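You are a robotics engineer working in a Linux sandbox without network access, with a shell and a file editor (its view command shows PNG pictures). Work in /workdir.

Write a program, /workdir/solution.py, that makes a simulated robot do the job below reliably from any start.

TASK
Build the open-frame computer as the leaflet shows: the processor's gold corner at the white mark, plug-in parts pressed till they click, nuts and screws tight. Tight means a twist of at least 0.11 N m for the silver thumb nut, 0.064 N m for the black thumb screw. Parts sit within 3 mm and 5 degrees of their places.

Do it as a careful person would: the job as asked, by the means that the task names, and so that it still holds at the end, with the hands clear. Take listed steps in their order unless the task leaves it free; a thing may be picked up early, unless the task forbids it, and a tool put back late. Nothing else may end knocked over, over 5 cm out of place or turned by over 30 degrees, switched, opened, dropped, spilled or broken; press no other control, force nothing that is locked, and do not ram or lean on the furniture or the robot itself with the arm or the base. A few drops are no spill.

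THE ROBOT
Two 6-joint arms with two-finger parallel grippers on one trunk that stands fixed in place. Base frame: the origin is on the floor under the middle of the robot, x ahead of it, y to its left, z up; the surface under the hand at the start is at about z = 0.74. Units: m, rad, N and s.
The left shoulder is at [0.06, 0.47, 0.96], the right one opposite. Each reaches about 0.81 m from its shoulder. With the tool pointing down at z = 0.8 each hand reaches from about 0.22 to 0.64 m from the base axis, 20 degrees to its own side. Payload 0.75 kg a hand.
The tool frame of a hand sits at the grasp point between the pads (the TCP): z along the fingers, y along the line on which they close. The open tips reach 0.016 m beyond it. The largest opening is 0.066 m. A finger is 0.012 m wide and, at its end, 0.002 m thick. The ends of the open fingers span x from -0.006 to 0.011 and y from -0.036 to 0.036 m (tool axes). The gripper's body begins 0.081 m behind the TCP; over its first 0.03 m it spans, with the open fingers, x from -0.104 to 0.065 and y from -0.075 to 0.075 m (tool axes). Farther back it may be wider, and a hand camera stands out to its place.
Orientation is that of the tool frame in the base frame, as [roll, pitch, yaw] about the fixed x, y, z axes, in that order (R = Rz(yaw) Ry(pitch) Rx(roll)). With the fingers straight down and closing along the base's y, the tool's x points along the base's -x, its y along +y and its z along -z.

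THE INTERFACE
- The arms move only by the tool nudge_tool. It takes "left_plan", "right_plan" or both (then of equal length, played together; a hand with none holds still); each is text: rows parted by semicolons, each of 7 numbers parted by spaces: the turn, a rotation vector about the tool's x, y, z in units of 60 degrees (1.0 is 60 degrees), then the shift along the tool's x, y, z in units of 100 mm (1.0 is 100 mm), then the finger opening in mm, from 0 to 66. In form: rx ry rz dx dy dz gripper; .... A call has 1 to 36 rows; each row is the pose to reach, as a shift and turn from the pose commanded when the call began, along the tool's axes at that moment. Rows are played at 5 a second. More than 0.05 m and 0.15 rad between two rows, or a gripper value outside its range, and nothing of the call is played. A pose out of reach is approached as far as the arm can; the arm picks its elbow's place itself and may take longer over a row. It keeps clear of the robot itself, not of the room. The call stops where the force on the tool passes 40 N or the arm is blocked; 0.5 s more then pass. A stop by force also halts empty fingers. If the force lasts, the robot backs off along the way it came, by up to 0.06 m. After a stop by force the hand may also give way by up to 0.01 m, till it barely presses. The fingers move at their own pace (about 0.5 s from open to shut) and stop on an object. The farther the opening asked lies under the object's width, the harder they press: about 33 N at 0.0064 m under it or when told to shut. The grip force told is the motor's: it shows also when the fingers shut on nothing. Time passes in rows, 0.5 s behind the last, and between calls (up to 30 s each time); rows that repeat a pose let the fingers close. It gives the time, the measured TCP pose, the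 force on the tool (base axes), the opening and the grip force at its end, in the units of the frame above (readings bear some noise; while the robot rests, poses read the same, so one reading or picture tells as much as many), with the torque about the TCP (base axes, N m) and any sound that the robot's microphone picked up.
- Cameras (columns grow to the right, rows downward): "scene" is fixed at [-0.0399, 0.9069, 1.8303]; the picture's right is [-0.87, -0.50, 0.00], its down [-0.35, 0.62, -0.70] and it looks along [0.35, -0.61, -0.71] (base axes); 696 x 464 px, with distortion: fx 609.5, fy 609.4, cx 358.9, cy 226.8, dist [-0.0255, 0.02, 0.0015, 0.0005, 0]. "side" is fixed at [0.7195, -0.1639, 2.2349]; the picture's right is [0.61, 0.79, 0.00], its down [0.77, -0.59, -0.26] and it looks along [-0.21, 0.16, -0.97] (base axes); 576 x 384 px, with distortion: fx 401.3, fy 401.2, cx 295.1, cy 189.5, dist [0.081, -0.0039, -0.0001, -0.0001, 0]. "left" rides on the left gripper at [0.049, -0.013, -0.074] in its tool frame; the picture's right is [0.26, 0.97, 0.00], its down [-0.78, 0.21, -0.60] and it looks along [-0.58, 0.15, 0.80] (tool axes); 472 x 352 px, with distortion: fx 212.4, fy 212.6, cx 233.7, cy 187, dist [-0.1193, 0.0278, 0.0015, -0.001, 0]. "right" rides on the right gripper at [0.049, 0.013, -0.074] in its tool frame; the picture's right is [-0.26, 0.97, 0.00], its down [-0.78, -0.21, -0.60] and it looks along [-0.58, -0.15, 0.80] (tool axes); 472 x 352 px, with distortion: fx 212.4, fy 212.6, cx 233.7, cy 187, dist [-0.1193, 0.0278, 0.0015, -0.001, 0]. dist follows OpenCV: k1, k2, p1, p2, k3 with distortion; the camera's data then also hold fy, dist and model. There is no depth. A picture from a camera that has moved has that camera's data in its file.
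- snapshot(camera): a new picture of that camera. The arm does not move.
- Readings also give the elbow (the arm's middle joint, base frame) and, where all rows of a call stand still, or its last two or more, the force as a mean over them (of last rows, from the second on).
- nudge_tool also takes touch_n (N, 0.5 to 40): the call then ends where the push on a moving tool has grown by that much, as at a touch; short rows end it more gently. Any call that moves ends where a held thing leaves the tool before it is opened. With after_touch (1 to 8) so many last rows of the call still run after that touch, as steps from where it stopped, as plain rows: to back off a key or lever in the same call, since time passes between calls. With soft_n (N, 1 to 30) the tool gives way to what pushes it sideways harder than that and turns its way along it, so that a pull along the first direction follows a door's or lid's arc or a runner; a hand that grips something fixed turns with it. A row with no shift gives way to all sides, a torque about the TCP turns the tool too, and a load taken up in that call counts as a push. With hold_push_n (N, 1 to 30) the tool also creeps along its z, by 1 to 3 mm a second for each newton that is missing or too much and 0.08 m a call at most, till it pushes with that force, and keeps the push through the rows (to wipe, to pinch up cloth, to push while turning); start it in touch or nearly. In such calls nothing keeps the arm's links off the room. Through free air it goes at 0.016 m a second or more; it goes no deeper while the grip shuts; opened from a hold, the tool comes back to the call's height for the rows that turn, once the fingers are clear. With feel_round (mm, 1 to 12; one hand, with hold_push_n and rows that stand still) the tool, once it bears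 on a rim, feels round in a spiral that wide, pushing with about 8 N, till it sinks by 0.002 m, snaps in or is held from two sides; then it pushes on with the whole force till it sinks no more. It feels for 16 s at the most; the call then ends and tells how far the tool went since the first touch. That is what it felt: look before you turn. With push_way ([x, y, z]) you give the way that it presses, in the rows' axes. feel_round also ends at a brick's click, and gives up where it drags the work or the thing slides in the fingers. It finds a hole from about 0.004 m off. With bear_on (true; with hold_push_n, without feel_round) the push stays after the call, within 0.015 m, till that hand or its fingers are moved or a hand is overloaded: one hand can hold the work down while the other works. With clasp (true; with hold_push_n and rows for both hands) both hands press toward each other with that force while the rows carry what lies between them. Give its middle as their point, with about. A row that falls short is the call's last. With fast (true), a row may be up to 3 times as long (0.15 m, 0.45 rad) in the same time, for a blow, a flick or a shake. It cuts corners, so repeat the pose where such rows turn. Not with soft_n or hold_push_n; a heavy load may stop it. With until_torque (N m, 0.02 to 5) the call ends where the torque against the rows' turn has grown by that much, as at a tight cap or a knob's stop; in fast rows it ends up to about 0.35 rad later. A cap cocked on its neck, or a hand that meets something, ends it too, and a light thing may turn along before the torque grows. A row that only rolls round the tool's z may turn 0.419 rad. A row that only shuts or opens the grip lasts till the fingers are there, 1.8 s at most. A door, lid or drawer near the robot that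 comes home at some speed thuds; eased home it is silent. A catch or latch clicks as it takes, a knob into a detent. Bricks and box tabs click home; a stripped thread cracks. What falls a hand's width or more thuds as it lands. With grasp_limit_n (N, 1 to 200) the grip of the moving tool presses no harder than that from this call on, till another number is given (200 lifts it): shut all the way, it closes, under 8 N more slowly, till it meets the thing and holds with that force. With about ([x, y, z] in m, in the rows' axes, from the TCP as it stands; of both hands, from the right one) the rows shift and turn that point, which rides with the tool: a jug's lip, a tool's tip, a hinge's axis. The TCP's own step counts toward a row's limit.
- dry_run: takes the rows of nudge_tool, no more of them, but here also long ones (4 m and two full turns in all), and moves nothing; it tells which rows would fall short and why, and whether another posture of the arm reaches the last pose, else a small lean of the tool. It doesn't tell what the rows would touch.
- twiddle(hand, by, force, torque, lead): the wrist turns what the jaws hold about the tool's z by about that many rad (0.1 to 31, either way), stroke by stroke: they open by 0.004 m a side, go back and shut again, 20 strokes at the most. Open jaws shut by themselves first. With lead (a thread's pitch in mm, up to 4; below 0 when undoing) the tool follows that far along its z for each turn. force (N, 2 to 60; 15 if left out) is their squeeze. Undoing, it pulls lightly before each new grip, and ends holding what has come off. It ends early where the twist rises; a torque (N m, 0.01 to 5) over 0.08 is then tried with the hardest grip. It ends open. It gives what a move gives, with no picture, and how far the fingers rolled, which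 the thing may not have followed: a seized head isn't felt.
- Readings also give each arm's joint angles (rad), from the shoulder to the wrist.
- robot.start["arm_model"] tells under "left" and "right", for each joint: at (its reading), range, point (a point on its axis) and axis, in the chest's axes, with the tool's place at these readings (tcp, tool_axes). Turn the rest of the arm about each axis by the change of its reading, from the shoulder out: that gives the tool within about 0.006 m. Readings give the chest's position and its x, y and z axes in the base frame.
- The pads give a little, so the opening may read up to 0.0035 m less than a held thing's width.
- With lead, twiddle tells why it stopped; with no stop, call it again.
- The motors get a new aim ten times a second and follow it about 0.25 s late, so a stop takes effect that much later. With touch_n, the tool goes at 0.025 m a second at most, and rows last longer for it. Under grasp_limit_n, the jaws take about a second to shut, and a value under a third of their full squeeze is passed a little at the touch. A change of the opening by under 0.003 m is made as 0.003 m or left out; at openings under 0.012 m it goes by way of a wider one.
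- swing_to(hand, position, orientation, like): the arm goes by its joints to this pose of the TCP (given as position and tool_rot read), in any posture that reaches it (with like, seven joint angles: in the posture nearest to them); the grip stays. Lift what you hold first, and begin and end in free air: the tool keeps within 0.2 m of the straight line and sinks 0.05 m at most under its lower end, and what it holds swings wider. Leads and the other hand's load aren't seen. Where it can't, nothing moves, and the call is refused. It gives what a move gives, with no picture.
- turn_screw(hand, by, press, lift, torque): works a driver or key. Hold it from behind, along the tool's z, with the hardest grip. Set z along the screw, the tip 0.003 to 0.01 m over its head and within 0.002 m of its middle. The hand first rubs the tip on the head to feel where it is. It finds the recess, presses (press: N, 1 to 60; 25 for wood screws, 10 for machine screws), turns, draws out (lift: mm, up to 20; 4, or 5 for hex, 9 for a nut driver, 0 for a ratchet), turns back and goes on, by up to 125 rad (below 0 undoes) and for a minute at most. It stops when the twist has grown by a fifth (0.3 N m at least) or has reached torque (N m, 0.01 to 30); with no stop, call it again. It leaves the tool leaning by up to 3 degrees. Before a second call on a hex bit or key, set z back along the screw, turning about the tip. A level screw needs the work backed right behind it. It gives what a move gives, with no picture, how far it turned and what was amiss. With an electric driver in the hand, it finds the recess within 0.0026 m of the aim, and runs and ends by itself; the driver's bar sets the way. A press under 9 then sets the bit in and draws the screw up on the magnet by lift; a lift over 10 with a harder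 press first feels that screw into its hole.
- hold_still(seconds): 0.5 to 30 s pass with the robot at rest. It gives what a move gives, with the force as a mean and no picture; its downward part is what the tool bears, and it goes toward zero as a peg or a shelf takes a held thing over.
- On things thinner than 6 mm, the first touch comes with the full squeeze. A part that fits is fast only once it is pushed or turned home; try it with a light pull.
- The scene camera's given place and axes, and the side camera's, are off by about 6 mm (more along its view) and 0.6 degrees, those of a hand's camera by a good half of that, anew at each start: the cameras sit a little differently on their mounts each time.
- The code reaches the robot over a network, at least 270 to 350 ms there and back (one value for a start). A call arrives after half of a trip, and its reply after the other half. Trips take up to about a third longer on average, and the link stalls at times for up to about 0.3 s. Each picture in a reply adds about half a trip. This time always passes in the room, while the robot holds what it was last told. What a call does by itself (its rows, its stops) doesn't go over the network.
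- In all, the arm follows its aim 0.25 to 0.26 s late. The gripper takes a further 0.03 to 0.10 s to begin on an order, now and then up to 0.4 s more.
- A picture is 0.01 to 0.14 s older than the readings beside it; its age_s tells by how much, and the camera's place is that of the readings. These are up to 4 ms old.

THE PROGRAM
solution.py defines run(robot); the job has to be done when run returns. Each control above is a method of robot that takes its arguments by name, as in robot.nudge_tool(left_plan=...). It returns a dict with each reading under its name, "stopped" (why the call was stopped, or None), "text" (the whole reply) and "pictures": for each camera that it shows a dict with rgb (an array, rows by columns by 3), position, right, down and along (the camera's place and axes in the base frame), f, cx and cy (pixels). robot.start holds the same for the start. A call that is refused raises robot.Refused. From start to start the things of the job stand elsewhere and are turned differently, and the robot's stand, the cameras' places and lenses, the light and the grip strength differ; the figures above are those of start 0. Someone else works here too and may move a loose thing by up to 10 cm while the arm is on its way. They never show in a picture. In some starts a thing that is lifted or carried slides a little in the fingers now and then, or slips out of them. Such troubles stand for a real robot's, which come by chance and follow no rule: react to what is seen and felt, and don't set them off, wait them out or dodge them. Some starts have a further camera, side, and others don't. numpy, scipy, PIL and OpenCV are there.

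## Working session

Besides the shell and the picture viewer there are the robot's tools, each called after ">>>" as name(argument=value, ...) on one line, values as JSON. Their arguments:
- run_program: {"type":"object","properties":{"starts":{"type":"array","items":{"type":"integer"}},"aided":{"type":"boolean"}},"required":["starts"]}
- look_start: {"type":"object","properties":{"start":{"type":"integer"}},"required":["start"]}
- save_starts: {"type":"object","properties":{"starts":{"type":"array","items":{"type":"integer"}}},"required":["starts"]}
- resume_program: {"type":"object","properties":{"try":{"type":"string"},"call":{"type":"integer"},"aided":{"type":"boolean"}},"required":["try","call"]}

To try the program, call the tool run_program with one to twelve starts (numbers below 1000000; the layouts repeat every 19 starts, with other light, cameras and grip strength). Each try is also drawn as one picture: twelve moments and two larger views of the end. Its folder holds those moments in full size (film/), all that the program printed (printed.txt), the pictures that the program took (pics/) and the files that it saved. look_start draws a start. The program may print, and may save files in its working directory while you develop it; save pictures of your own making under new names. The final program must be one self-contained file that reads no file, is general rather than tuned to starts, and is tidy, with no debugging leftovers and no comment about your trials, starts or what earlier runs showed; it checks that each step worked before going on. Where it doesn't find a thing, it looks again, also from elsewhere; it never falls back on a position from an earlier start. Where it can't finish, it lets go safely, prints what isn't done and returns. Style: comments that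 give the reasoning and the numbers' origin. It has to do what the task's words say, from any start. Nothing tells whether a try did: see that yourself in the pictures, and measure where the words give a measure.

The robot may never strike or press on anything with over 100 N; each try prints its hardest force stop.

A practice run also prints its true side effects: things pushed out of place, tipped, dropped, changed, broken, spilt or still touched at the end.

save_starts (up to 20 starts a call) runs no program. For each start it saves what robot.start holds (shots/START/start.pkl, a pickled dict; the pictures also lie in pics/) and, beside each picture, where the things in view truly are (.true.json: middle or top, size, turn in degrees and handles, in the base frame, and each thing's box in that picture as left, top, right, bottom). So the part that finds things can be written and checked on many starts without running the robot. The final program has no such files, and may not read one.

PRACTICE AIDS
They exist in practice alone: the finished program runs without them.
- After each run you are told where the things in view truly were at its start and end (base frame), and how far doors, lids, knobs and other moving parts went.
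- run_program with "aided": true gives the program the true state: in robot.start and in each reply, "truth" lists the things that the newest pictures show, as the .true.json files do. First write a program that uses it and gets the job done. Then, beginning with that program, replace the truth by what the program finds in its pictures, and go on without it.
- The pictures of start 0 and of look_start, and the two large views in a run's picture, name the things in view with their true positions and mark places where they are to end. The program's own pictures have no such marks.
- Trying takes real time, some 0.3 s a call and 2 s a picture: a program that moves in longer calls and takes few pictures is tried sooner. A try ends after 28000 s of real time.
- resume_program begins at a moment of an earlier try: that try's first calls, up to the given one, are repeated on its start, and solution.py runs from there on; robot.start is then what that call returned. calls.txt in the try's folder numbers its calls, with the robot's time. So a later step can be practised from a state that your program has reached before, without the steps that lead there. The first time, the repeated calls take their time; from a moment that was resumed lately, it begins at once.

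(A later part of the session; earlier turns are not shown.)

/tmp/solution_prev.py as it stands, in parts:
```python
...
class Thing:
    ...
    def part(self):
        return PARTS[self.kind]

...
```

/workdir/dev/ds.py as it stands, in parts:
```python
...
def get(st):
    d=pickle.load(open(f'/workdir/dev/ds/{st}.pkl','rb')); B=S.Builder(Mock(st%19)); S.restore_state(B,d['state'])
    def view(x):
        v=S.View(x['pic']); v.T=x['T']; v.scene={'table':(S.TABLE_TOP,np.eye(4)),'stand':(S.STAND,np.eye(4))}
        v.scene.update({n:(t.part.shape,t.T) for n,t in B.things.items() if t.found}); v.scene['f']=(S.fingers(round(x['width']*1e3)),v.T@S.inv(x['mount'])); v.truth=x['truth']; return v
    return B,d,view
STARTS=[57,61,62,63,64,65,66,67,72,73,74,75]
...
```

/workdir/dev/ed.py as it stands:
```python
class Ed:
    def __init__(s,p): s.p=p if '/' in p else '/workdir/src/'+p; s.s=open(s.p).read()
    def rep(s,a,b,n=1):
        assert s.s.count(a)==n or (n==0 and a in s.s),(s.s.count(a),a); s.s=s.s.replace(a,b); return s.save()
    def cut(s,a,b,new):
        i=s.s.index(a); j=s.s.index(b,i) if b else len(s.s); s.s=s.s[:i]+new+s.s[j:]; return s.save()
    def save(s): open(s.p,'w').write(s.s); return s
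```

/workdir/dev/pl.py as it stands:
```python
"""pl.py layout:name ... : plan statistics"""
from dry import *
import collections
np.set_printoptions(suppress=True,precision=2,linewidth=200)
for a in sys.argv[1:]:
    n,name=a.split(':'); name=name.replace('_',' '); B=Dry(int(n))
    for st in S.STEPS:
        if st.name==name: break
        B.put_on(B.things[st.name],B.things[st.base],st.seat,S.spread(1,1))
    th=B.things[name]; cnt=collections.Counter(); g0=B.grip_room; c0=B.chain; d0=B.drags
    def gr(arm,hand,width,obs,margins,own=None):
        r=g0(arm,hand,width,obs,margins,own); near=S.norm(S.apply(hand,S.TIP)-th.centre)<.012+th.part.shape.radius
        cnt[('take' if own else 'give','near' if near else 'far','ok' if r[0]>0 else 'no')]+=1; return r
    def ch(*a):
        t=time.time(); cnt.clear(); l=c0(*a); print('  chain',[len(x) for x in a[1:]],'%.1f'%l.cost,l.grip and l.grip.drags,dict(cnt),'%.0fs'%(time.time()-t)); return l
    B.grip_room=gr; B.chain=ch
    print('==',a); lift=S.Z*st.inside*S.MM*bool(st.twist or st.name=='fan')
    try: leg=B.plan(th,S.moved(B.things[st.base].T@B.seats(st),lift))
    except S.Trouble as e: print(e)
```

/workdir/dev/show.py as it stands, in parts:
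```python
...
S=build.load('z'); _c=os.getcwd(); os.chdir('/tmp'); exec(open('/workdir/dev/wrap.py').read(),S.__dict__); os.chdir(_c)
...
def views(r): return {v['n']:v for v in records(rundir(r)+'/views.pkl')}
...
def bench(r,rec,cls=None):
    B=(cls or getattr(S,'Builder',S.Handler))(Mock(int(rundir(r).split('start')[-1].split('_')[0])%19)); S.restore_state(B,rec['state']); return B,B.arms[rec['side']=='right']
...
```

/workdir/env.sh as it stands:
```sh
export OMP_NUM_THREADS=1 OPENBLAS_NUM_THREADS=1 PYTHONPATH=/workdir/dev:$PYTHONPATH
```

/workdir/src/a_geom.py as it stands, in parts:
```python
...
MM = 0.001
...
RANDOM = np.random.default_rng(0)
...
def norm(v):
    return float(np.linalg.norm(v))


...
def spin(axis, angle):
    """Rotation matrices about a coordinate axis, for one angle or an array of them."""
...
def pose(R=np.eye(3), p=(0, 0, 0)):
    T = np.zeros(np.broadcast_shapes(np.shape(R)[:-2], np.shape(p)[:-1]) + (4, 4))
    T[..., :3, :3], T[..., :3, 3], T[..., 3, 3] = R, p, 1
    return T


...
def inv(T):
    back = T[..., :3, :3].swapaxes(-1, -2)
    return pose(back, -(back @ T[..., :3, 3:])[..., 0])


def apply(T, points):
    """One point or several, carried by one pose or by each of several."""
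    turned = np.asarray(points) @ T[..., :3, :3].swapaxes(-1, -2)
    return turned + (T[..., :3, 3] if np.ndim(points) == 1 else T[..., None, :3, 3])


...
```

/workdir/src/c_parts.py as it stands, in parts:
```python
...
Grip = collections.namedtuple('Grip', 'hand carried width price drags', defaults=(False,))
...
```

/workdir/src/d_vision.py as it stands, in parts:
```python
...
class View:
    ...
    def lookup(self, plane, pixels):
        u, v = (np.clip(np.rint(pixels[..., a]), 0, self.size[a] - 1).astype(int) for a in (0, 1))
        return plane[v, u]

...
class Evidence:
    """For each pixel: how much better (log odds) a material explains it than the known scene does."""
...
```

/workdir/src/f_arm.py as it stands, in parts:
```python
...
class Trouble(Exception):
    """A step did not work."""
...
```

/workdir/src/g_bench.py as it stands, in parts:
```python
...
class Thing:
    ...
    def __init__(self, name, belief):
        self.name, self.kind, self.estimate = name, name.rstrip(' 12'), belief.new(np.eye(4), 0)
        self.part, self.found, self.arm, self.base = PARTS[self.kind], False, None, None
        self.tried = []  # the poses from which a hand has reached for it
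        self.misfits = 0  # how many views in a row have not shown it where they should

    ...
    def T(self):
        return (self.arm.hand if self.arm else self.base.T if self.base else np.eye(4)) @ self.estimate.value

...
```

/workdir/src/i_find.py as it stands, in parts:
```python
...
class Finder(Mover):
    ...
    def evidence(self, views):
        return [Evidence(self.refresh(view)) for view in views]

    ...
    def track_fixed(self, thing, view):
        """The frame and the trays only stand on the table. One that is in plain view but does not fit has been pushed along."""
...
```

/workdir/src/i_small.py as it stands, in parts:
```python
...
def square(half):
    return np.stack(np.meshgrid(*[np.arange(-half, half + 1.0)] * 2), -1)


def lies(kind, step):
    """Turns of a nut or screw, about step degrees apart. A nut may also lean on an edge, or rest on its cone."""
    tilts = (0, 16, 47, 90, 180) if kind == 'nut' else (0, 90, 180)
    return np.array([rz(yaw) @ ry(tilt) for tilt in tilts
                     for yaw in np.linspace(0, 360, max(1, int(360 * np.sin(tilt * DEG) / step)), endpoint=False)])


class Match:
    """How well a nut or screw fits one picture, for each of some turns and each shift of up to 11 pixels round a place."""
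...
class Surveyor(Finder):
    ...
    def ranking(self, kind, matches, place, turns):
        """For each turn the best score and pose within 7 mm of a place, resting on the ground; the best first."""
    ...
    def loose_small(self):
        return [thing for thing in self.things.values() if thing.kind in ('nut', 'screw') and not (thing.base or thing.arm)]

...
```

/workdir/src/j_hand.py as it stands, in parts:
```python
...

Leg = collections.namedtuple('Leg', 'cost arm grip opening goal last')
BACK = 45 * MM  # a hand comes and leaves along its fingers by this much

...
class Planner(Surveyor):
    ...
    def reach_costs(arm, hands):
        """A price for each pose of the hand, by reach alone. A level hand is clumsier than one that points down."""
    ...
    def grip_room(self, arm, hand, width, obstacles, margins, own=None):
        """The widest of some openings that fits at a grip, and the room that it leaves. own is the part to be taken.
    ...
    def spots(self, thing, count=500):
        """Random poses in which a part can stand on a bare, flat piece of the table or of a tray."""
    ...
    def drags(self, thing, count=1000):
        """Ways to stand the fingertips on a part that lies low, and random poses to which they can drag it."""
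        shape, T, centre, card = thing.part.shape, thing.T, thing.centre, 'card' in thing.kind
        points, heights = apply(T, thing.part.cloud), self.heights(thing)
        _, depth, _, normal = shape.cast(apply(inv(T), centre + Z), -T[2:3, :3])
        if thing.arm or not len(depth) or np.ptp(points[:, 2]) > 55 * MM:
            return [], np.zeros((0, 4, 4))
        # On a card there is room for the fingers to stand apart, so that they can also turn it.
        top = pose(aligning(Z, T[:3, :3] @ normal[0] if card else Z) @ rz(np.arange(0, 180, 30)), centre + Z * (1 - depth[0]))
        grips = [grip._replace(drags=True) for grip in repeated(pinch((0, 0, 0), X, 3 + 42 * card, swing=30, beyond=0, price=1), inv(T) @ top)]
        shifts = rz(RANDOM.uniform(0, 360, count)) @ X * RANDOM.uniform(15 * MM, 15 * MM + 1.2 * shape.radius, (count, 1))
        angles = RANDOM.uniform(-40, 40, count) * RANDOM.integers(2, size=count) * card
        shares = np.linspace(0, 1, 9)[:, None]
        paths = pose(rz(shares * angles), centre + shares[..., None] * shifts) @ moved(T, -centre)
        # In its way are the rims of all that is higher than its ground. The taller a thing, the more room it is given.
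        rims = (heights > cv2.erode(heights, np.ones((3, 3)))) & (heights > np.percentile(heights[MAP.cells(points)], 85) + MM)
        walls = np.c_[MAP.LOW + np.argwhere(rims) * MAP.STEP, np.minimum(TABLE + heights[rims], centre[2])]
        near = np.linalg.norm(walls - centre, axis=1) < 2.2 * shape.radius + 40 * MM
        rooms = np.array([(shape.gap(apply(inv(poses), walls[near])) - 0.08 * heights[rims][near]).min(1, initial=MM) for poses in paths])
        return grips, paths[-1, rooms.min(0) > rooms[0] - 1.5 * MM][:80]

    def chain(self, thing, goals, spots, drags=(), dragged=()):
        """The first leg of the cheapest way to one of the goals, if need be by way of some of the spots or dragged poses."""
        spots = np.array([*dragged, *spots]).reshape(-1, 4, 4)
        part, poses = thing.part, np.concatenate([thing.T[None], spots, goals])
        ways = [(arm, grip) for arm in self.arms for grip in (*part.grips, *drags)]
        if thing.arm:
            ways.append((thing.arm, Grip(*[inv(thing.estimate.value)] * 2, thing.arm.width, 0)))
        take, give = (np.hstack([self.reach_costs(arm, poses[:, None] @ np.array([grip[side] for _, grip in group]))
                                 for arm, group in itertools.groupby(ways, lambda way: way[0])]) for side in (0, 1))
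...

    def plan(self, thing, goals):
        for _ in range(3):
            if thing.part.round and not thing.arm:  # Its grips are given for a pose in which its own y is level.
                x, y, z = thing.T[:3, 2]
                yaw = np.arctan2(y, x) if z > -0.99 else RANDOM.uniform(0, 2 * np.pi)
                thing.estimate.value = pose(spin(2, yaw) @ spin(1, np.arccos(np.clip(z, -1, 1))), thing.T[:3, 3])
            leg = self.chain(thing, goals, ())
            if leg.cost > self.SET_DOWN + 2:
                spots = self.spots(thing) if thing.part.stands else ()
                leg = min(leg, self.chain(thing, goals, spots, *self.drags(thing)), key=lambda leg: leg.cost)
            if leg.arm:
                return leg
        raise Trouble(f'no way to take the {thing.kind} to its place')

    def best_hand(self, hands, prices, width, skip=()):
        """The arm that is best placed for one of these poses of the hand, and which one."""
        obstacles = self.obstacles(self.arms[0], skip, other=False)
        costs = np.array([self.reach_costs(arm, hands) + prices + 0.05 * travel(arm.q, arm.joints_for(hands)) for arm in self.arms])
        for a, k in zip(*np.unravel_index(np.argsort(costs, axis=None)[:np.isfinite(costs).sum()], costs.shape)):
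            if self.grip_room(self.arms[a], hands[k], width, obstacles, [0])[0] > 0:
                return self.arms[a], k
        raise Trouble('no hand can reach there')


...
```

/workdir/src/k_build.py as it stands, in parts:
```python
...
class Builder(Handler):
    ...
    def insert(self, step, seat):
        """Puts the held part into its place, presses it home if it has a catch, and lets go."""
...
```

```bash
cd /workdir; . ./env.sh; python3 - <<'E'
import sys; sys.path.insert(0,'dev')
from ed import Ed
j=Ed('j_hand.py')
j.cut("    def chain(","    def plan(",'''    def leg_costs(self, thing, ways, poses, stages):
        """What it costs to take a part in each of these poses, and to leave it there, in each of these ways; room aside."""
        take, give = (np.hstack([self.reach_costs(arm, poses[:, None] @ np.array([grip[side] for _, grip in group]))
                                 for arm, group in itertools.groupby(ways, lambda way: way[0])]) for side in (0, 1))
        take += [grip.price for _, grip in ways]
        for tried in thing.tried:  # It is still there, so that grip has failed, and those like it may too.
            off = inv(tried) @ thing.T @ np.array([grip.hand for _, grip in ways])
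            take[0] += 3 * np.exp(-(off[:, :3, 3] ** 2).sum(1) / (10 * MM) ** 2 - (2 - np.abs(off[:, 1, 1]) - off[:, 2, 2]) / 0.04)
        distances = np.linalg.norm(apply(poses, thing.part.centre) - thing.centre, axis=1)
        give += np.choose(stages, [np.inf, self.SET_DOWN + 10 * distances, self.SET_DOWN + distances, 0])[:, None]
        drags = np.array([grip.drags for _, grip in ways])
        take[1:, drags] = give[(stages == DRAGGED)[:, None] != drags] = np.inf
        if thing.arm:
            take[0], take[1:, -1], take[0, -1] = np.inf, np.inf, 0
        return np.array([take, give], np.float32)

    def chain(self, thing, goals, spots=(), drags=(), dragged=()):
        """The first leg of the cheapest way to one of the goals, if need be by way of some of the dragged poses or the spots."""
        poses = np.array([thing.T, *dragged, *spots, *goals])
        stages = np.repeat([NOW, DRAGGED, SPOT, GOAL], [1, len(dragged), len(spots), len(goals)])
        ways = [(arm, grip) for arm in self.arms for grip in (*thing.part.grips, *drags)]
        if thing.arm:
            ways.append((thing.arm, Grip(*[inv(thing.estimate.value)] * 2, thing.arm.width, 0)))
        costs, openings = self.leg_costs(thing, ways, poses, stages), {}
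        obstacles = self.obstacles(thing.arm or self.arms[0], [thing], other=False)

        # Room is costly to test, so it is only tested along the chain that looks best, until one has passed.
        # Till then its price is guessed: low at first, and higher with each like test that has failed.
        guessed, untested = np.zeros_like(costs), np.ones(costs.shape, bool)
        guessed[0, 1:], untested[0, 0] = 1.1, not thing.arm
        for _ in range(1500):
            take, give = costs + guessed * untested
            left = np.where(stages == GOAL, np.float32(0), np.inf)
            for _ in range(3 * (len(poses) > len(goals) + 1)):
                left = np.minimum(left, (take + (give + left[:, None]).min(0)).min(1))
            onward = (give + left[:, None]).min(0)
            cost, stops, p = (take[0] + onward).min(), [], 0
            if cost == np.inf:
                break
            while stages[p] != GOAL:
                k = np.argmin(take[p] + onward)
                stops += [(0, p, k), (1, p := np.argmin(give[:, k] + left), k)]
            if not any(untested[stop] for stop in stops):
                _, p, k = stops[1]
                return Leg(cost, *ways[k], openings.get((0, k)), poses[p], stages[p] == GOAL)
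            for giving, p, k in sorted(filter(untested.item, stops), key=lambda stop: (stages[stop[1]] in (DRAGGED, SPOT), stop[0])):
                arm, grip = ways[k]
                hand = poses[p] @ grip[giving]
                if giving or grip.drags:
                    room = min(self.grip_room(arm, hand, grip.width, obstacles, [margin])[0] for margin in (0, 4))
                else:
                    room, openings[p, k] = self.grip_room(arm, hand, grip.width, obstacles, (0, 3, 5, 7, 10), (thing.part.shape, poses[p]))
                # If nothing else will do, a finger may brush along a wall: the soft joints give way by that much.
                costs[giving, p, k] += 3 * np.exp(-room / (1.7 * MM)) + 4 * (room < 0) if room > -2.6 * MM else np.inf
                untested[giving, p, k] = False
                if room < MM:
                    guessed[giving, stages == stages[p], k] += 0.3
                    guessed[giving, p] += 0.1 * (stages[p] in (DRAGGED, SPOT))
                    break
        return Leg(np.inf, *[None] * 5)

''')
j.rep("self.chain(thing, goals, ())","self.chain(thing, goals)")
j.rep("BACK = 45 * MM","NOW, DRAGGED, SPOT, GOAL = range(4)  # the stages on a part's way\nBACK = 45 * MM")
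j.rep("return [], np.zeros((0, 4, 4))","return (), ()")
E
cd dev; (timeout 280 python3 -u pl.py 17:screw_1 14:screw_1 2:screw_1 2:screw_2 4:screw_1 9:screw_1 > /tmp/d1.txt 2>&1 & timeout 280 python3 -u pl.py 0:graphics_card 9:graphics_card 13:graphics_card 3:cooler 2:fan 5:nut_1 > /tmp/d2.txt 2>&1; wait); sed "s/('take', /t/g; s/('give', /g/g; s/[',)]//g" /tmp/d1.txt /tmp/d2.txt | cut -c1-200
```

```text
== 17:screw_1
  chain [24] inf None {tnear no: 92 tnear ok: 1 gfar no: 148} 4s
  chain [24 500 108 80] 9.9 True {tnear no: 252 tnear ok: 18 gfar no: 226 gnear ok: 42 gfar ok: 184 tfar no: 53 gnear no: 8 tfar ok: 32} 14s
== 14:screw_1
  chain [24] inf None {tnear no: 96} 4s
  chain [24 500 108 80] 9.4 True {tnear no: 153 gnear ok: 44 gfar no: 50 gfar ok: 42 tfar no: 4 tnear ok: 6 gnear no: 2} 8s
== 2:screw_1
  chain [24] 14.2 False {tnear no: 50 tnear ok: 7 gfar no: 224 gfar ok: 6} 3s
  chain [24 500 108 80] 8.3 False {tnear no: 63 tnear ok: 21 gfar no: 126 gfar ok: 112 tfar ok: 18 tfar no: 4} 7s
== 2:screw_2
  chain [24] 3.7 False {tnear no: 40 tnear ok: 25 gfar ok: 14 gfar no: 28} 3s
== 4:screw_1
  chain [24] 2.1 False {tnear ok: 8 gfar ok: 14 tnear no: 4 gfar no: 4} 1s
== 9:screw_1
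  chain [24] 11.5 False {tnear no: 91 tnear ok: 11 gfar no: 264 gfar ok: 2} 5s
  chain [24 500 108 80] 7.1 True {tnear no: 97 tnear ok: 14 gfar no: 220 gnear ok: 82 gfar ok: 6 tfar ok: 1} 8s
== 0:graphics_card
  chain [1] inf None {tnear no: 118 gfar no: 160} 3s
  chain [1 500 108 80] 11.7 True {tnear no: 119 gnear ok: 8 gfar no: 272 gfar ok: 4 tnear ok: 1 tfar ok: 1} 5s
== 9:graphics_card
  chain [1] inf None {tnear no: 36 gfar no: 2} 1s
  chain [1 500 108 26] 13.7 True {tnear no: 53 gnear ok: 8 gfar no: 156 gfar ok: 6 tfar no: 10 tnear ok: 2 tfar ok: 1} 3s
== 13:graphics_card
  chain [1] inf None {tnear no: 20 gfar no: 2} 0s
  chain [1 500 108 80] 15.6 True {tnear no: 31 gnear ok: 10 gfar no: 64 gfar ok: 6 tnear ok: 4 tfar no: 2 tfar ok: 1} 2s
== 3:cooler
  chain [1] inf None {} 0s
  chain [1 500 0 0] 26.8 False {tnear no: 53 tnear ok: 21 gfar ok: 24 tfar no: 299 tfar ok: 14 gfar no: 90 gnear no: 24 gnear ok: 4} 7s
== 2:fan
  chain [4] inf None {} 0s
  chain [4 500 108 80] 7.5 False {tnear ok: 31 gfar ok: 12 tfar ok: 8 gfar no: 96 tnear no: 1 tfar no: 1} 3s
== 5:nut_1
  chain [24] 2.3 False {tnear ok: 10 gfar no: 26 tnear no: 2 gfar ok: 2} 0s
```

```bash
cd /workdir; . ./env.sh; grep -h "LEG cooler" runs/028_start13[3-8]/log.txt runs/028_start14[2356]/log.txt runs/028_start15*/log.txt | cut -c1-110; cd dev; (timeout 500 python3 -u pl.py 0:cooler 1:cooler 3:cooler 4:cooler 5:cooler 7:cooler 9:cooler 11:cooler > /tmp/d1.txt 2>&1 & timeout 500 python3 -u pl.py 12:cooler 13:cooler 14:cooler 15:cooler 16:cooler 17:cooler 18:cooler > /tmp/d2.txt 2>&1; wait); cat /tmp/d1.txt /tmp/d2.txt | grep -v "chain \[1\]" | sed 's/{.*}//' | paste - - | cut -c1-200
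```

```text
557 1444 LEG cooler left 17.8 False [0.713 0.541 -0.446] [0.307 -0.872 -0.383] [0.596 0.35 0.789] [0 1 0] True
567 1473 LEG cooler left 17.2 False [0.851 -0.303 -0.429] [-0.099 -0.86 -0.5] [0.597 0.413 0.789] [0 -1 0] Tru
580 1528 LEG cooler left 20.3 False [0.858 -0.285 -0.428] [0.1 -0.86 -0.5] [0.586 0.362 0.789] [0 -1 0] True
606 1591 LEG cooler left 8.64 False [0.099 0.144 -0.985] [0.557 -0.82 -0.131] [0.606 0.282 0.74] [0 0 1] True
634 1654 LEG cooler left 2.78 True [-0.007 -0.007 -1] [0.003 0.001 -1] [0.354 -0.009 0.767] [0.004 0.001 1] Tr
440 1190 LEG cooler left 13.4 False [0.72 -0.528 -0.451] [0.091 0.919 -0.383] [0.326 0.385 0.789] [0 -1 0] Tru
451 1228 LEG cooler left 15.8 False [0.087 -0.015 -0.996] [0 0 -1] [0.429 0.484 0.862] [0 0 -1] False
465 1266 LEG cooler left 11.6 False [0.006 -0.002 -1] [-0.26 -0.611 -0.748] [0.337 0.419 0.862] [0 0 -1] True
480 1300 LEG cooler left 7.68 False [-0.349 0.146 -0.926] [0.289 0.878 -0.383] [0.311 0.376 0.789] [0 1 0] Tru
505 1360 LEG cooler left 2.04 True [0.02 -0.384 -0.923] [0.007 -0.923 -0.384] [0.358 -0.11 0.767] [0.001 0.002
409 1099 LEG cooler left 0.968 True [-0.005 -0.391 -0.92] [0.005 -0.382 -0.924] [0.365 -0.061 0.767] [0.001 0.
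457 1196 LEG cooler left 22.1 False [-0.01 -0.033 -0.999] [-0 -0 -1] [0.362 0.543 0.862] [0 0 -1] False
471 1240 LEG cooler left 19.1 False [-0.002 0.001 -1] [0.227 -0.809 -0.543] [0.605 0.206 0.862] [0 0 -1] True
485 1294 LEG cooler left 17 False [0.165 -0.678 -0.716] [0.7 -0.069 -0.71] [0.578 0.186 0.862] [0 0 -1] True
499 1338 LEG cooler left 18.9 False [0.614 -0.097 -0.783] [0.432 0.447 -0.783] [0.628 0.442 0.862] [0 0 -1] Tr
516 1373 LEG cooler left 20.1 False [0.278 -0.261 -0.924] [0.72 0.579 -0.383] [0.586 0.481 0.789] [0 1 0] True
546 1444 LEG cooler left 12.1 False [0.116 0.093 -0.989] [-0.031 0.127 -0.991] [0.629 0.301 0.789] [0 1 0] Tru
581 1522 LEG cooler left 1.62 True [0.185 -0.346 -0.92] [0.006 -0.923 -0.385] [0.354 0.036 0.767] [0.001 0.003
513 1348 LEG cooler left 23.6 False [0.068 -0.098 -0.993] [-0 0 -1] [0.371 0.513 0.862] [0 0 -1] False
526 1385 LEG cooler left 19.7 False [0.007 -0.001 -1] [0.706 0.33 -0.627] [0.618 0.388 0.862] [0 0 -1] True
543 1435 LEG cooler left 12.2 False [0.2 -0.458 -0.866] [0.092 0.861 -0.5] [0.61 0.434 0.789] [0 1 0] True
572 1508 LEG cooler left 6 False [0.085 -0.144 -0.986] [0.068 -0.111 -0.991] [0.646 0.401 0.789] [0 1 0] True
603 1566 LEG cooler left 1.63 True [0.256 -0.276 -0.926] [-0.01 -0.923 -0.384] [0.356 -0.013 0.767] [-0.001 0.
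440 1239 LEG cooler left 13.5 False [0.348 0.743 -0.572] [-0.024 -0.128 -0.991] [0.43 0.437 0.862] [0 0 -1] Tr
451 1275 LEG cooler left 13.3 False [-0.104 -0.022 -0.994] [0 0 -1] [0.419 0.455 0.862] [0 0 -1] False
465 1307 LEG cooler left 11.9 False [-0.004 0.003 -1] [0.618 0.384 -0.686] [0.605 0.3 0.862] [0 0 -1] True
480 1344 LEG cooler left 8.49 False [0.208 -0.334 -0.919] [0.063 0.922 -0.383] [0.307 0.368 0.789] [0 1 0] Tru
509 1418 LEG cooler left 2.2 True [0.092 -0.383 -0.919] [-0.004 -0.923 -0.384] [0.357 -0.112 0.767] [0 0.001 1
562 1494 LEG cooler left 0.591 True [-0.006 -0.266 -0.964] [0 -0.259 -0.966] [0.354 -0.008 0.767] [-0.001 0 1]
571 1493 LEG cooler left 24 False [0.041 -0.256 -0.966] [-0 -0 -1] [0.354 0.482 0.862] [0 0 -1] False
585 1540 LEG cooler left 21.6 False [0.012 -0.002 -1] [0.411 0.712 -0.569] [0.619 0.494 0.862] [0 0 -1] True
601 1584 LEG cooler left 22 False [0.434 -0.312 -0.845] [0.063 -0.864 -0.5] [0.627 0.383 0.789] [0 1 0] True
641 1700 LEG cooler left 12.2 False [0.191 -0.843 -0.503] [0.142 0.854 -0.5] [0.603 0.394 0.789] [0 1 0] True
669 1768 LEG cooler left 2.47 True [-0.041 -0.263 -0.964] [-0.003 -0.966 -0.26] [0.353 -0.016 0.767] [0.001 0.
698 1843 LEG cooler left 1.31 True [-0.013 -0.979 -0.206] [-0.005 -0.969 -0.246] [0.353 -0.016 0.767] [0 0.001
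711 1873 LEG cooler left 1.34 True [-0.008 -0.977 -0.212] [-0.001 -0.969 -0.246] [0.353 -0.016 0.767] [0.001 0
724 1904 LEG cooler left 1.37 True [-0.022 -0.977 -0.212] [-0.004 -0.969 -0.245] [0.353 -0.016 0.767] [0.001 0
737 1934 LEG cooler left 1.01 True [-0.005 -0.979 -0.202] [-0.005 -0.967 -0.256] [0.353 -0.016 0.767] [0.001 0
450 1120 LEG cooler left 17.4 False [0.084 -0.004 -0.996] [0 -0 -1] [0.427 0.531 0.862] [0 0 -1] False
460 1147 LEG cooler left 20.7 False [0.011 0.001 -1] [0.652 0.332 -0.681] [0.621 0.274 0.862] [0 0 -1] True
477 1199 LEG cooler left 19 False [0.177 -0.339 -0.924] [0.91 -0.158 -0.383] [0.578 0.516 0.789] [0 1 0] True
509 1286 LEG cooler left 14.7 False [0.925 -0.055 -0.377] [0.607 0.696 -0.383] [0.58 0.463 0.789] [0 1 0] True
534 1337 LEG cooler left 6.78 False [0.09 -0.066 -0.994] [-0 -0 -1] [0.665 0.538 0.789] [0 1 0] True
563 1398 LEG cooler left 1.67 True [0.235 0.375 -0.897] [-0 -0.924 -0.383] [0.352 -0.011 0.767] [0.001 0 1] Tr
509 1437 LEG cooler left 18.2 False [0.063 -0.096 -0.993] [-0 -0 -1] [0.601 0.443 0.862] [0 0 -1] False
525 1474 LEG cooler left 17.3 False [0.004 0.002 -1] [0.513 0.732 -0.448] [0.627 0.433 0.862] [0 0 -1] True
542 1514 LEG cooler left 12.4 False [0.308 -0.237 -0.921] [-0.162 0.909 -0.383] [0.548 0.47 0.789] [0 1 0] Tru
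568 1566 LEG cooler left 6.3 False [0.001 -0.007 -1] [-0 -0 -1] [0.646 0.486 0.789] [0 1 0] True
599 1640 LEG cooler left 1.61 True [0.27 0.291 -0.918] [0.001 -0.924 -0.383] [0.308 0.04 0.767] [0.001 0.001 1
639 1727 LEG cooler left 0.464 True [0.066 -0.855 -0.514] [0.028 -0.816 -0.577] [0.308 0.039 0.767] [0.001 0.0
480 1260 LEG cooler left 12.8 False [-0.065 -0.095 -0.993] [0 0 -1] [0.577 0.497 0.862] [0 0 -1] False
492 1286 LEG cooler left 15.8 False [0.001 -0.001 -1] [0.655 0.295 -0.696] [0.564 0.331 0.862] [0 0 -1] True
509 1324 LEG cooler left 12.4 False [0.154 -0.35 -0.924] [0.285 -0.879 -0.383] [0.569 0.329 0.789] [0 1 0] Tru
538 1400 LEG cooler left 11.7 False [-0.045 -0.161 -0.986] [-0.018 0.129 -0.991] [0.575 0.257 0.789] [0 1 0] T
569 1476 LEG cooler left 1.5 True [0.072 -0.864 -0.498] [0.003 -0.499 -0.867] [0.308 0.034 0.767] [-0.001 0.00
== 0:cooler	  chain [1, 500, 0, 0] 18.9 False  7s
== 1:cooler	  chain [1, 500, 0, 0] 12.3 False  3s
== 3:cooler	  chain [1, 500, 0, 0] 19.9 False  3s
== 4:cooler	  chain [1, 500, 0, 0] 26.1 False  13s
== 5:cooler	  chain [1, 500, 0, 0] 12.1 False  4s
== 7:cooler	  chain [1, 500, 0, 0] 18.3 False  8s
== 9:cooler	  chain [1, 500, 0, 0] 13.9 False  3s
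== 11:cooler	  chain [1, 500, 0, 0] 20.6 False  14s
== 12:cooler	  chain [1, 500, 0, 0] 22.5 False  9s
== 13:cooler	  chain [1, 500, 0, 0] 17.8 False  4s
== 14:cooler	  chain [1, 500, 0, 0] 27.2 False  5s
== 15:cooler	  chain [1, 500, 0, 0] 15.3 False  2s
== 16:cooler	  chain [1, 500, 0, 0] 28.1 False  12s
== 17:cooler	  chain [1, 500, 0, 0] 20.4 False  5s
== 18:cooler	  chain [1, 500, 0, 0] 13.7 False  3s
```

```bash
cd /workdir; . ./env.sh; python3 - <<'E'
import sys; sys.path.insert(0,'dev')
from ed import Ed
j=Ed('j_hand.py')
j.rep("'cost arm grip opening goal last')","'cost arm grip opening goal last spots')")
j.rep("poses[p], stages[p] == GOAL)","poses[p], stages[p] == GOAL,\n                           [poses[p] for _, p, _ in stops[::2] if stages[p] == SPOT])")
j.rep("return Leg(np.inf, *[None] * 5)","return Leg(np.inf, *[None] * 5, [])")
j.cut("    def plan(","    def best_hand(",'''    def plan(self, thing, goals):
        """The first leg for a part. A long way is mostly shortened by more draws of spots, the best so far being kept."""
        if thing.part.round and not thing.arm:  # Its grips are given for a pose in which its own y is level.
            x, y, z = thing.T[:3, 2]
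            yaw = np.arctan2(y, x) if z > -0.99 else RANDOM.uniform(0, 2 * np.pi)
            thing.estimate.value = pose(spin(2, yaw) @ spin(1, np.arccos(np.clip(z, -1, 1))), thing.T[:3, 3])
        leg = self.chain(thing, goals)
        for enough in (self.SET_DOWN + 2, 14, 18, 22):
            if leg.cost > enough:
                spots = [*self.spots(thing), *thing.spots] if thing.part.stands else []
                leg = min(leg, self.chain(thing, goals, spots, *self.drags(thing)), key=lambda leg: leg.cost)
                thing.spots = leg.spots
        if not leg.arm:
            raise Trouble(f'no way to take the {thing.kind} to its place')
        return leg

''')
Ed('g_bench.py').rep("        self.misfits = 0","        self.spots = []  # where it was last planned to be set down on its way\n        self.misfits = 0")
E
cat dev/s10.py dev/show.py | cut -c1-260; grep -n "inspect\|marks\|TROUBLE" runs/028_start150/log.txt | sed -n 1,30p | cut -c1-170
```

```text
from ds import *
old=S.Match.signs
def lines(n):
    g=S.square(n//2)
    return [np.uint8((np.abs(g@[np.cos(a),np.sin(a)])<.6)&(np.linalg.norm(g,axis=-1)<n/2)) for a in np.arange(6)*np.pi/6]
def mk(size,w,off):
    def signs(self,kind,evidence,pixels):
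        a,b=old(self,kind,evidence,pixels)
        if kind!='nut': return a,b
        light=self.view.lookup(self.view.image[...,0],pixels)
        spot=np.min([cv2.morphologyEx(light,cv2.MORPH_BLACKHAT,k) for k in lines(int(size*self.scale)|1)],0)
        return a,w*(np.minimum(spot,.7)-off)
    return signs
VAR={'8':mk(8,.07,.12),'11':mk(11,.07,.15),'8b':mk(8,.05,.05)}
def run(B,ev,c,turns):
    ms=[]; s=''
    for e in ev:
        ms.append(S.Match('nut',e,c,turns)); r=B.ranking('nut',ms,c,turns); c=r[0].place
        s+=' %.0f/%.0f'%(100*r[0].score,100*(r[0].score-next(x.score for x in r if x.T[:3,2]@r[0].T[:3,2]<.8)))
    T=r[0].T; return s+' t%d a%d'%(np.degrees(np.arccos(T[2,2])),np.degrees(np.arctan2(T[1,2],T[0,2]))%360)
turns=S.lies('nut',15); coarse=S.lies('nut',45)
part=int(sys.argv[1])
if part==0:
  V=views('23_113'); ev={}
  for n in (111,202,214,216,240,242):
    B,arm=bench('23_113',V[n]); B.note=lambda *a:None; v=B.view(arm,V[n]['pic'])
    for name in ('frame','left tray','right tray'): B.track_fixed(B.things[name],v)
    ev[n]=B.evidence([v])[0],B
  for name,f in VAR.items():
    S.Match.signs=f
    print('113',name,run(ev[202][1],[ev[111][0],ev[202][0]],np.array([.241,-.121,.749]),turns),'|',run(ev[242][1],[ev[n][0] for n in (214,216,240,242)],np.array([.246,-.111,.749]),turns))
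for st in [s for s in STARTS if s not in (67,74,75)][part::2]:
    B,d,view=get(st)
    for k,t in d['truth'].items():
        c=np.array(t['centre'])+d['shift']; ev=[S.Evidence(view(x)) for x in d['close'][k][:3]]; line='%d %s t%d y%d'%(st,t['name'].split()[2][:3],t['tilt'],t['yaw'])
        if 'nut' in t['name'] and t['tilt']<5 and k%2: continue
        if 'screw' in t['name'] and k%2: continue
        for name,f in VAR.items():
            S.Match.signs=f
            if 'nut' in t['name']: line+=' |'+run(B,ev,c,turns)
            else: line+=' |'+''.join(' %.0f'%(100*B.ranking('nut',[S.Match('nut',e,p,coarse) for e in ev[:2]],p,coarse)[0].score) for p in (c,c+[-.028,.012,0],c+[.02,.025,0]))
        print(line,flush=True)
"""show.py RUN n,n,n [names] [half] : pictures of a run with the fitted models"""
from replay import *
from mock import Mock
import os
S=build.load('z'); _c=os.getcwd(); os.chdir('/tmp'); exec(open('/workdir/dev/wrap.py').read(),S.__dict__); os.chdir(_c)
import replay; replay.S=S
def records(f):
    with open(f,'rb') as h:
        while True:
            try: yield pickle.load(h)
            except EOFError: return
def rundir(r): return r if os.path.isdir(r) else glob.glob(f'/workdir/runs/*{r.split("_")[0]}_start{r.split("_")[1]}')[0]
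def views(r): return {v['n']:v for v in records(rundir(r)+'/views.pkl')}
def calls(r): return {c[0]:c for c in records(rundir(r)+'/calls.pkl')}
def bench(r,rec,cls=None):
    B=(cls or getattr(S,'Builder',S.Handler))(Mock(int(rundir(r).split('start')[-1].split('_')[0])%19)); S.restore_state(B,rec['state']); return B,B.arms[rec['side']=='right']
def zoomed(v,p,names,half=.05,size=380):
    px,d=v.project(np.array(p)); r=half*v.f/d; sc=size/2/r; k=4 if sc>3 else 2
    im=overlay(v,names,k) if names else cv2.resize((255*(v.rgb/255.)**(1/1.4)).astype(np.uint8),None,fx=k,fy=k,interpolation=cv2.INTER_CUBIC); c=(px+.5)*k
    return np.ascontiguousarray(cv2.warpAffine(im,np.array([[sc/k,0,size/2-c[0]*sc/k],[0,sc/k,size/2-c[1]*sc/k]]),(size,size))[::-1,::-1])
def grid(ims,cols=4):
    ims=list(ims)
    while len(ims)%cols and len(ims)>cols: ims.append(ims[0]*0)
    save(np.vstack([np.hstack(ims[i:i+cols]) for i in range(0,len(ims),cols)]))
def label(im,t): cv2.putText(im,str(t),(4,16),0,.55,(255,255,0),1); return im
def truths(r,name):
    for n,c in calls(r).items():
        for t in c[3].get('truth') or []:
            if name in t['name']: yield n,t['centre'],t['yaw'],t['tilt']
if __name__=='__main__':
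    ims=[]; names=sys.argv[2].split(','); half=float(sys.argv[3])/1000
    for spec in sys.argv[1].split('+'):
        r,ns=spec.split(':'); V=views(r)
        for n in (min(V,key=lambda k:abs(k-int(x))) for x in ns.split(",")):
            B,arm=bench(r,V[n]); B.link.robot.snapshot=lambda camera:{'pictures':{camera:V[n]['pic']}}
            th=[B.things[k] for k in names]; v=B.refresh(B.glance(arm,*[t for t in th if t.found]))
            nm=[k for k in names if k in v.scene] if len(sys.argv)<5 else []
            ims.append(label(zoomed(v,S.apply(th[0].T,th[0].part.shape.centre),nm,half) if half else np.ascontiguousarray(overlay(v,nm or [arm.side+' fingers'],1)[::-1,::-1][40:-40,40:-40]),f'{r} {n}'))
    grid(ims,4 if half else 3)
4:21 79 marks n0.95@262,-198 s0.61@232,-356 s0.61@225,-292 s0.38@199,-231 s0.38@313,-143 n0.20@210,-242 n-0.14@222,-377 n-0.16@230,-113 n-0.19@228,-80
88:114 296 marks n1.08@262,-198 n0.79@205,-237 s0.64@226,-291 s0.62@231,-355 s0.34@260,-348 n0.00@223,-424 n-0.04@220,-387 n-0.07@304,-133 n-0.10@226,-113
89:116 302 inspect nut 1 1.6 1.09 [260.2 -197.7 754.6] [0.276 0 0.961]
90:118 309 inspect nut 1 1.46 1.02 [262.3 -197.7 753.6] [0 0 1]
163:213 564 marks s0.52@226,-291 s0.49@232,-355 s0.33@262,-348 s0.29@202,-232 n0.20@212,-241 s0.14@317,-173 n0.00@210,-272 n-0.04@210,-218 n-0.09@237,-101
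164:215 578 inspect nut 2 0.168 0.122 [207.5 -237.9 749] [-0.276 0 0.961]
165:217 582 inspect nut 2 0.157 0.117 [206.8 -237.2 749] [-0.276 0 0.961]
167:221 590 marks s0.66@232,-355 s0.62@226,-291 n0.44@206,-237 s0.14@306,-235 n-0.07@235,-138 n-0.07@274,-132 n-0.12@316,-129 n-0.13@332,-130 n-0.15@300,-129
168:241 652 marks s0.49@228,-290 s0.49@263,-349 s0.31@201,-240 s0.30@244,-366 n0.29@239,-359 n0.17@212,-234 n0.00@442,-363 n0.00@240,-19 n0.00@450,-337
169:244 673 inspect nut 2 0.223 0.212 [234 -359 754.3] [-0.978 0.208 0]
170:246 680 inspect nut 2 0.169 0.15 [234 -357.6 754.5] [0.195 -0.195 0.961]
172:248 689 inspect nut 2 0.0885 0.0858 [234 -356.9 754.3] [0.105 -0.995 0]
174:271 768 marks s0.77@232,-356 s0.68@227,-292 n0.51@207,-238 s0.46@408,-231 s0.31@242,-364 s0.10@256,-355 n0.07@446,-261 n0.02@404,-350 n0.00@453,-347
175:274 788 inspect nut 2 0 0 [449.8 -267.8 860.2] [0 0 1]
176:274 788 TROUBLE nut 2 the nut was not found
178:282 808 marks s0.64@225,-292 s0.56@233,-356 s0.33@199,-234 s0.17@310,-174 n0.14@215,-241 s0.10@311,-240 n0.10@260,-346 n-0.12@237,-390 n-0.12@237,-104
179:284 822 inspect nut 2 0.168 0.128 [209.6 -237.1 748.8] [-0.914 -0.407 0]
180:286 826 inspect nut 2 0.131 0.0901 [209.6 -237.8 748.8] [-0.914 -0.407 0]
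182:288 832 inspect nut 2 0.0675 0.0464 [263.2 -350.9 754.3] [-0.105 -0.995 0]
183:292 843 marks s0.61@232,-356 s0.58@227,-293 s0.18@329,-235 s0.14@307,-237 s0.03@288,-137 n0.02@248,-339 n0.00@184,-285 n-0.01@219,-135 n-0.06@342,-349
184:312 909 marks s0.74@233,-355 s0.51@228,-290 s0.48@262,-349 n0.35@211,-234 s0.16@263,-273 s0.14@358,-63 n0.06@411,-355 n0.00@459,-359 n0.00@456,-332
185:315 929 inspect nut 2 0.143 0.0819 [416 -351.8 754.3] [0.276 0 0.961]
187:317 934 inspect nut 2 0.0889 0.0584 [416.7 -351.8 754.3] [0.276 0 0.961]
213:343 1013 TROUBLE heat shield stopped in row 16 (left hand): the force on the tool passed its limit at 61 N (the readings are from after the stop); the commanded pose 
225:363 1060 TROUBLE heat shield stopped in row 5 (left hand): the held thing left the tool; the commanded pose is now the measured one
230:375 1085 TROUBLE heat shield no way to take the heat shield to its place
238:393 1144 TROUBLE heat shield no way to take the heat shield to its place
244:407 1186 TROUBLE heat shield no way to take the heat shield to its place
248:417 1206 TROUBLE heat shield no way to take the heat shield to its place
250:423 1222 TROUBLE heat shield no way to take the heat shield to its place
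```

```bash
cd /workdir; . ./env.sh; cd dev; cat > s11.py <<'E'
from ds import *
old=S.Match.signs
def lines(n):
    g=S.square(n//2)
    return [np.uint8((np.abs(g@[np.cos(a),np.sin(a)])<.6)&(np.linalg.norm(g,axis=-1)<n/2)) for a in np.arange(6)*np.pi/6]
def mk(w,off):
    def signs(self,kind,evidence,pixels):
        a,b=old(self,kind,evidence,pixels)
        if kind!='nut' or not w: return a,b
        light=self.view.lookup(self.view.image[...,0],pixels); L=lines(int(8*self.scale)|1)
        dark,bright=(np.min([cv2.morphologyEx(light,op,k) for k in L],0) for op in (cv2.MORPH_BLACKHAT,cv2.MORPH_TOPHAT))
        return a,.07*(np.minimum(np.maximum(dark,w*bright-off),.7)-.12)
    return signs
VAR={'0':mk(0,0),'a':mk(1,.1),'b':mk(.6,0)}
def run(B,ev,c,turns):
    ms=[]; s=''
    for e in ev:
        ms.append(S.Match('nut',e,c,turns)); r=B.ranking('nut',ms,c,turns); c=r[0].place
        s+=' %.0f/%.0f'%(100*r[0].score,100*(r[0].score-next(x.score for x in r if x.T[:3,2]@r[0].T[:3,2]<.8)))
    T=r[0].T; return s+' t%d a%d'%(np.degrees(np.arccos(T[2,2])),np.degrees(np.arctan2(T[1,2],T[0,2]))%360)
turns=S.lies('nut',15); coarse=S.lies('nut',45)
part=int(sys.argv[1])
if part==0:
  V=views('28_150'); ev={}
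  for n in (215,217,284,286,244,246,315,317):
    B,arm=bench('28_150',V[n]); B.note=lambda *a:None; v=B.view(arm,V[n]['pic'])
    for name in ('frame','left tray','right tray'): B.track_fixed(B.things[name],v)
    for t in B.loose_small(): t.found=False
    ev[n]=B.evidence([v])[0],B
  for name,f in VAR.items():
    S.Match.signs=f
    print('150',name,*[run(ev[ns[-1]][1],[ev[n][0] for n in ns],np.array(c)/1000,turns)+' |' for ns,c in (((215,217),(209,-238,749)),((284,286),(209,-238,749)),((244,246),(234,-358,754)),((315,317),(416,-352,754)))])
for st in [s for s in STARTS if s not in (67,74,75)][part::2]:
    B,d,view=get(st)
    for k,t in d['truth'].items():
        c=np.array(t['centre'])+d['shift']; ev=[S.Evidence(view(x)) for x in d['close'][k][:3]]; line='%d %s t%d y%d'%(st,t['name'].split()[2][:3],t['tilt'],t['yaw'])
        if 'nut' in t['name'] and t['tilt']<5 and k%2: continue
        if 'screw' in t['name'] and k%2: continue
        for name,f in VAR.items():
            S.Match.signs=f
            if 'nut' in t['name']: line+=' |'+run(B,ev,c,turns)
            else: line+=' |'+''.join(' %.0f'%(100*B.ranking('nut',[S.Match('nut',e,p,coarse) for e in ev[:2]],p,coarse)[0].score) for p in (c,c+[-.028,.012,0],c+[.02,.025,0]))
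        print(line,flush=True)
E
(timeout 500 python3 s11.py 0 > /tmp/d1.txt 2>&1 & timeout 500 python3 s11.py 1 > /tmp/d2.txt 2>&1; wait); cat /tmp/d1.txt /tmp/d2.txt | cut -c1-170
```

```text
150 0  27/14 22/11 t15 a59 |  28/11 22/9 t15 a180 |  26/3 20/2 t90 a225 |  11/1 10/3 t15 a0 |
150 a  32/19 29/17 t15 a180 |  40/23 34/21 t15 a180 |  27/1 23/5 t15 a300 |  11/1 10/3 t15 a0 |
150 b  33/20 31/18 t15 a180 |  41/24 34/21 t15 a180 |  28/2 23/5 t15 a300 |  11/1 8/3 t15 a300 |
57 nut t0 y112 | 130/30 124/40 123/41 t0 a0 | 130/30 124/40 123/41 t0 a0 | 130/30 124/40 123/41 t0 a0
57 nut t48 y-22 | 59/16 79/9 63/11 t47 a105 | 62/3 80/9 64/10 t47 a105 | 59/2 79/9 63/9 t47 a105
57 scr t90 y115 | 8 0 0 | 26 0 0 | 20 0 0
62 nut t0 y-87 | 153/50 142/39 140/38 t0 a0 | 153/50 142/39 140/38 t0 a0 | 153/50 142/39 140/38 t0 a0
62 nut t90 y4 | 23/3 24/7 33/12 t90 a90 | 23/3 24/7 33/12 t90 a90 | 24/3 24/7 33/12 t90 a90
62 scr t90 y-13 | 23 0 0 | 23 0 0 | 23 0 0
64 nut t90 y-92 | 62/24 46/17 47/16 t90 a180 | 62/24 46/17 47/16 t90 a180 | 62/24 46/17 47/16 t90 a180
64 scr t90 y3 | 17 0 0 | 17 0 0 | 17 0 0
66 nut t0 y134 | 164/47 147/52 144/46 t0 a0 | 164/47 147/52 144/46 t0 a0 | 164/47 147/52 144/46 t0 a0
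66 nut t90 y-87 | 48/12 41/12 45/16 t90 a180 | 48/12 41/12 45/16 t90 a180 | 48/12 41/12 45/16 t90 a180
66 scr t90 y13 | 14 11 0 | 14 11 0 | 14 11 0
73 nut t0 y-90 | 105/26 127/34 121/35 t0 a0 | 105/26 127/34 121/35 t0 a0 | 105/26 127/34 121/35 t0 a0
73 scr t90 y79 | 5 0 5 | 5 0 5 | 6 0 5
61 nut t14 y-5 | 84/14 101/27 101/31 t15 a119 | 84/14 101/27 101/31 t15 a119 | 84/14 101/27 101/31 t15 a119
61 scr t90 y149 | 7 17 0 | 7 17 0 | 7 17 0
63 nut t0 y-96 | 137/49 132/50 132/44 t0 a0 | 137/49 132/50 132/44 t0 a0 | 137/49 132/50 132/44 t0 a0
63 scr t90 y166 | 14 0 4 | 17 0 4 | 16 0 4
65 nut t0 y-95 | 145/40 133/41 129/42 t0 a0 | 145/40 133/41 129/42 t0 a0 | 145/40 133/41 129/42 t0 a0
65 nut t90 y-92 | 51/14 54/16 55/18 t90 a180 | 51/14 54/14 55/17 t90 a180 | 51/14 54/13 55/16 t90 a180
65 scr t90 y-50 | 5 0 0 | 5 0 0 | 5 0 0
72 nut t0 y-90 | 170/48 144/49 137/47 t0 a0 | 170/48 144/49 137/47 t0 a0 | 170/48 144/49 137/47 t0 a0
72 scr t90 y129 | 12 0 0 | 12 0 0 | 12 0 0
```

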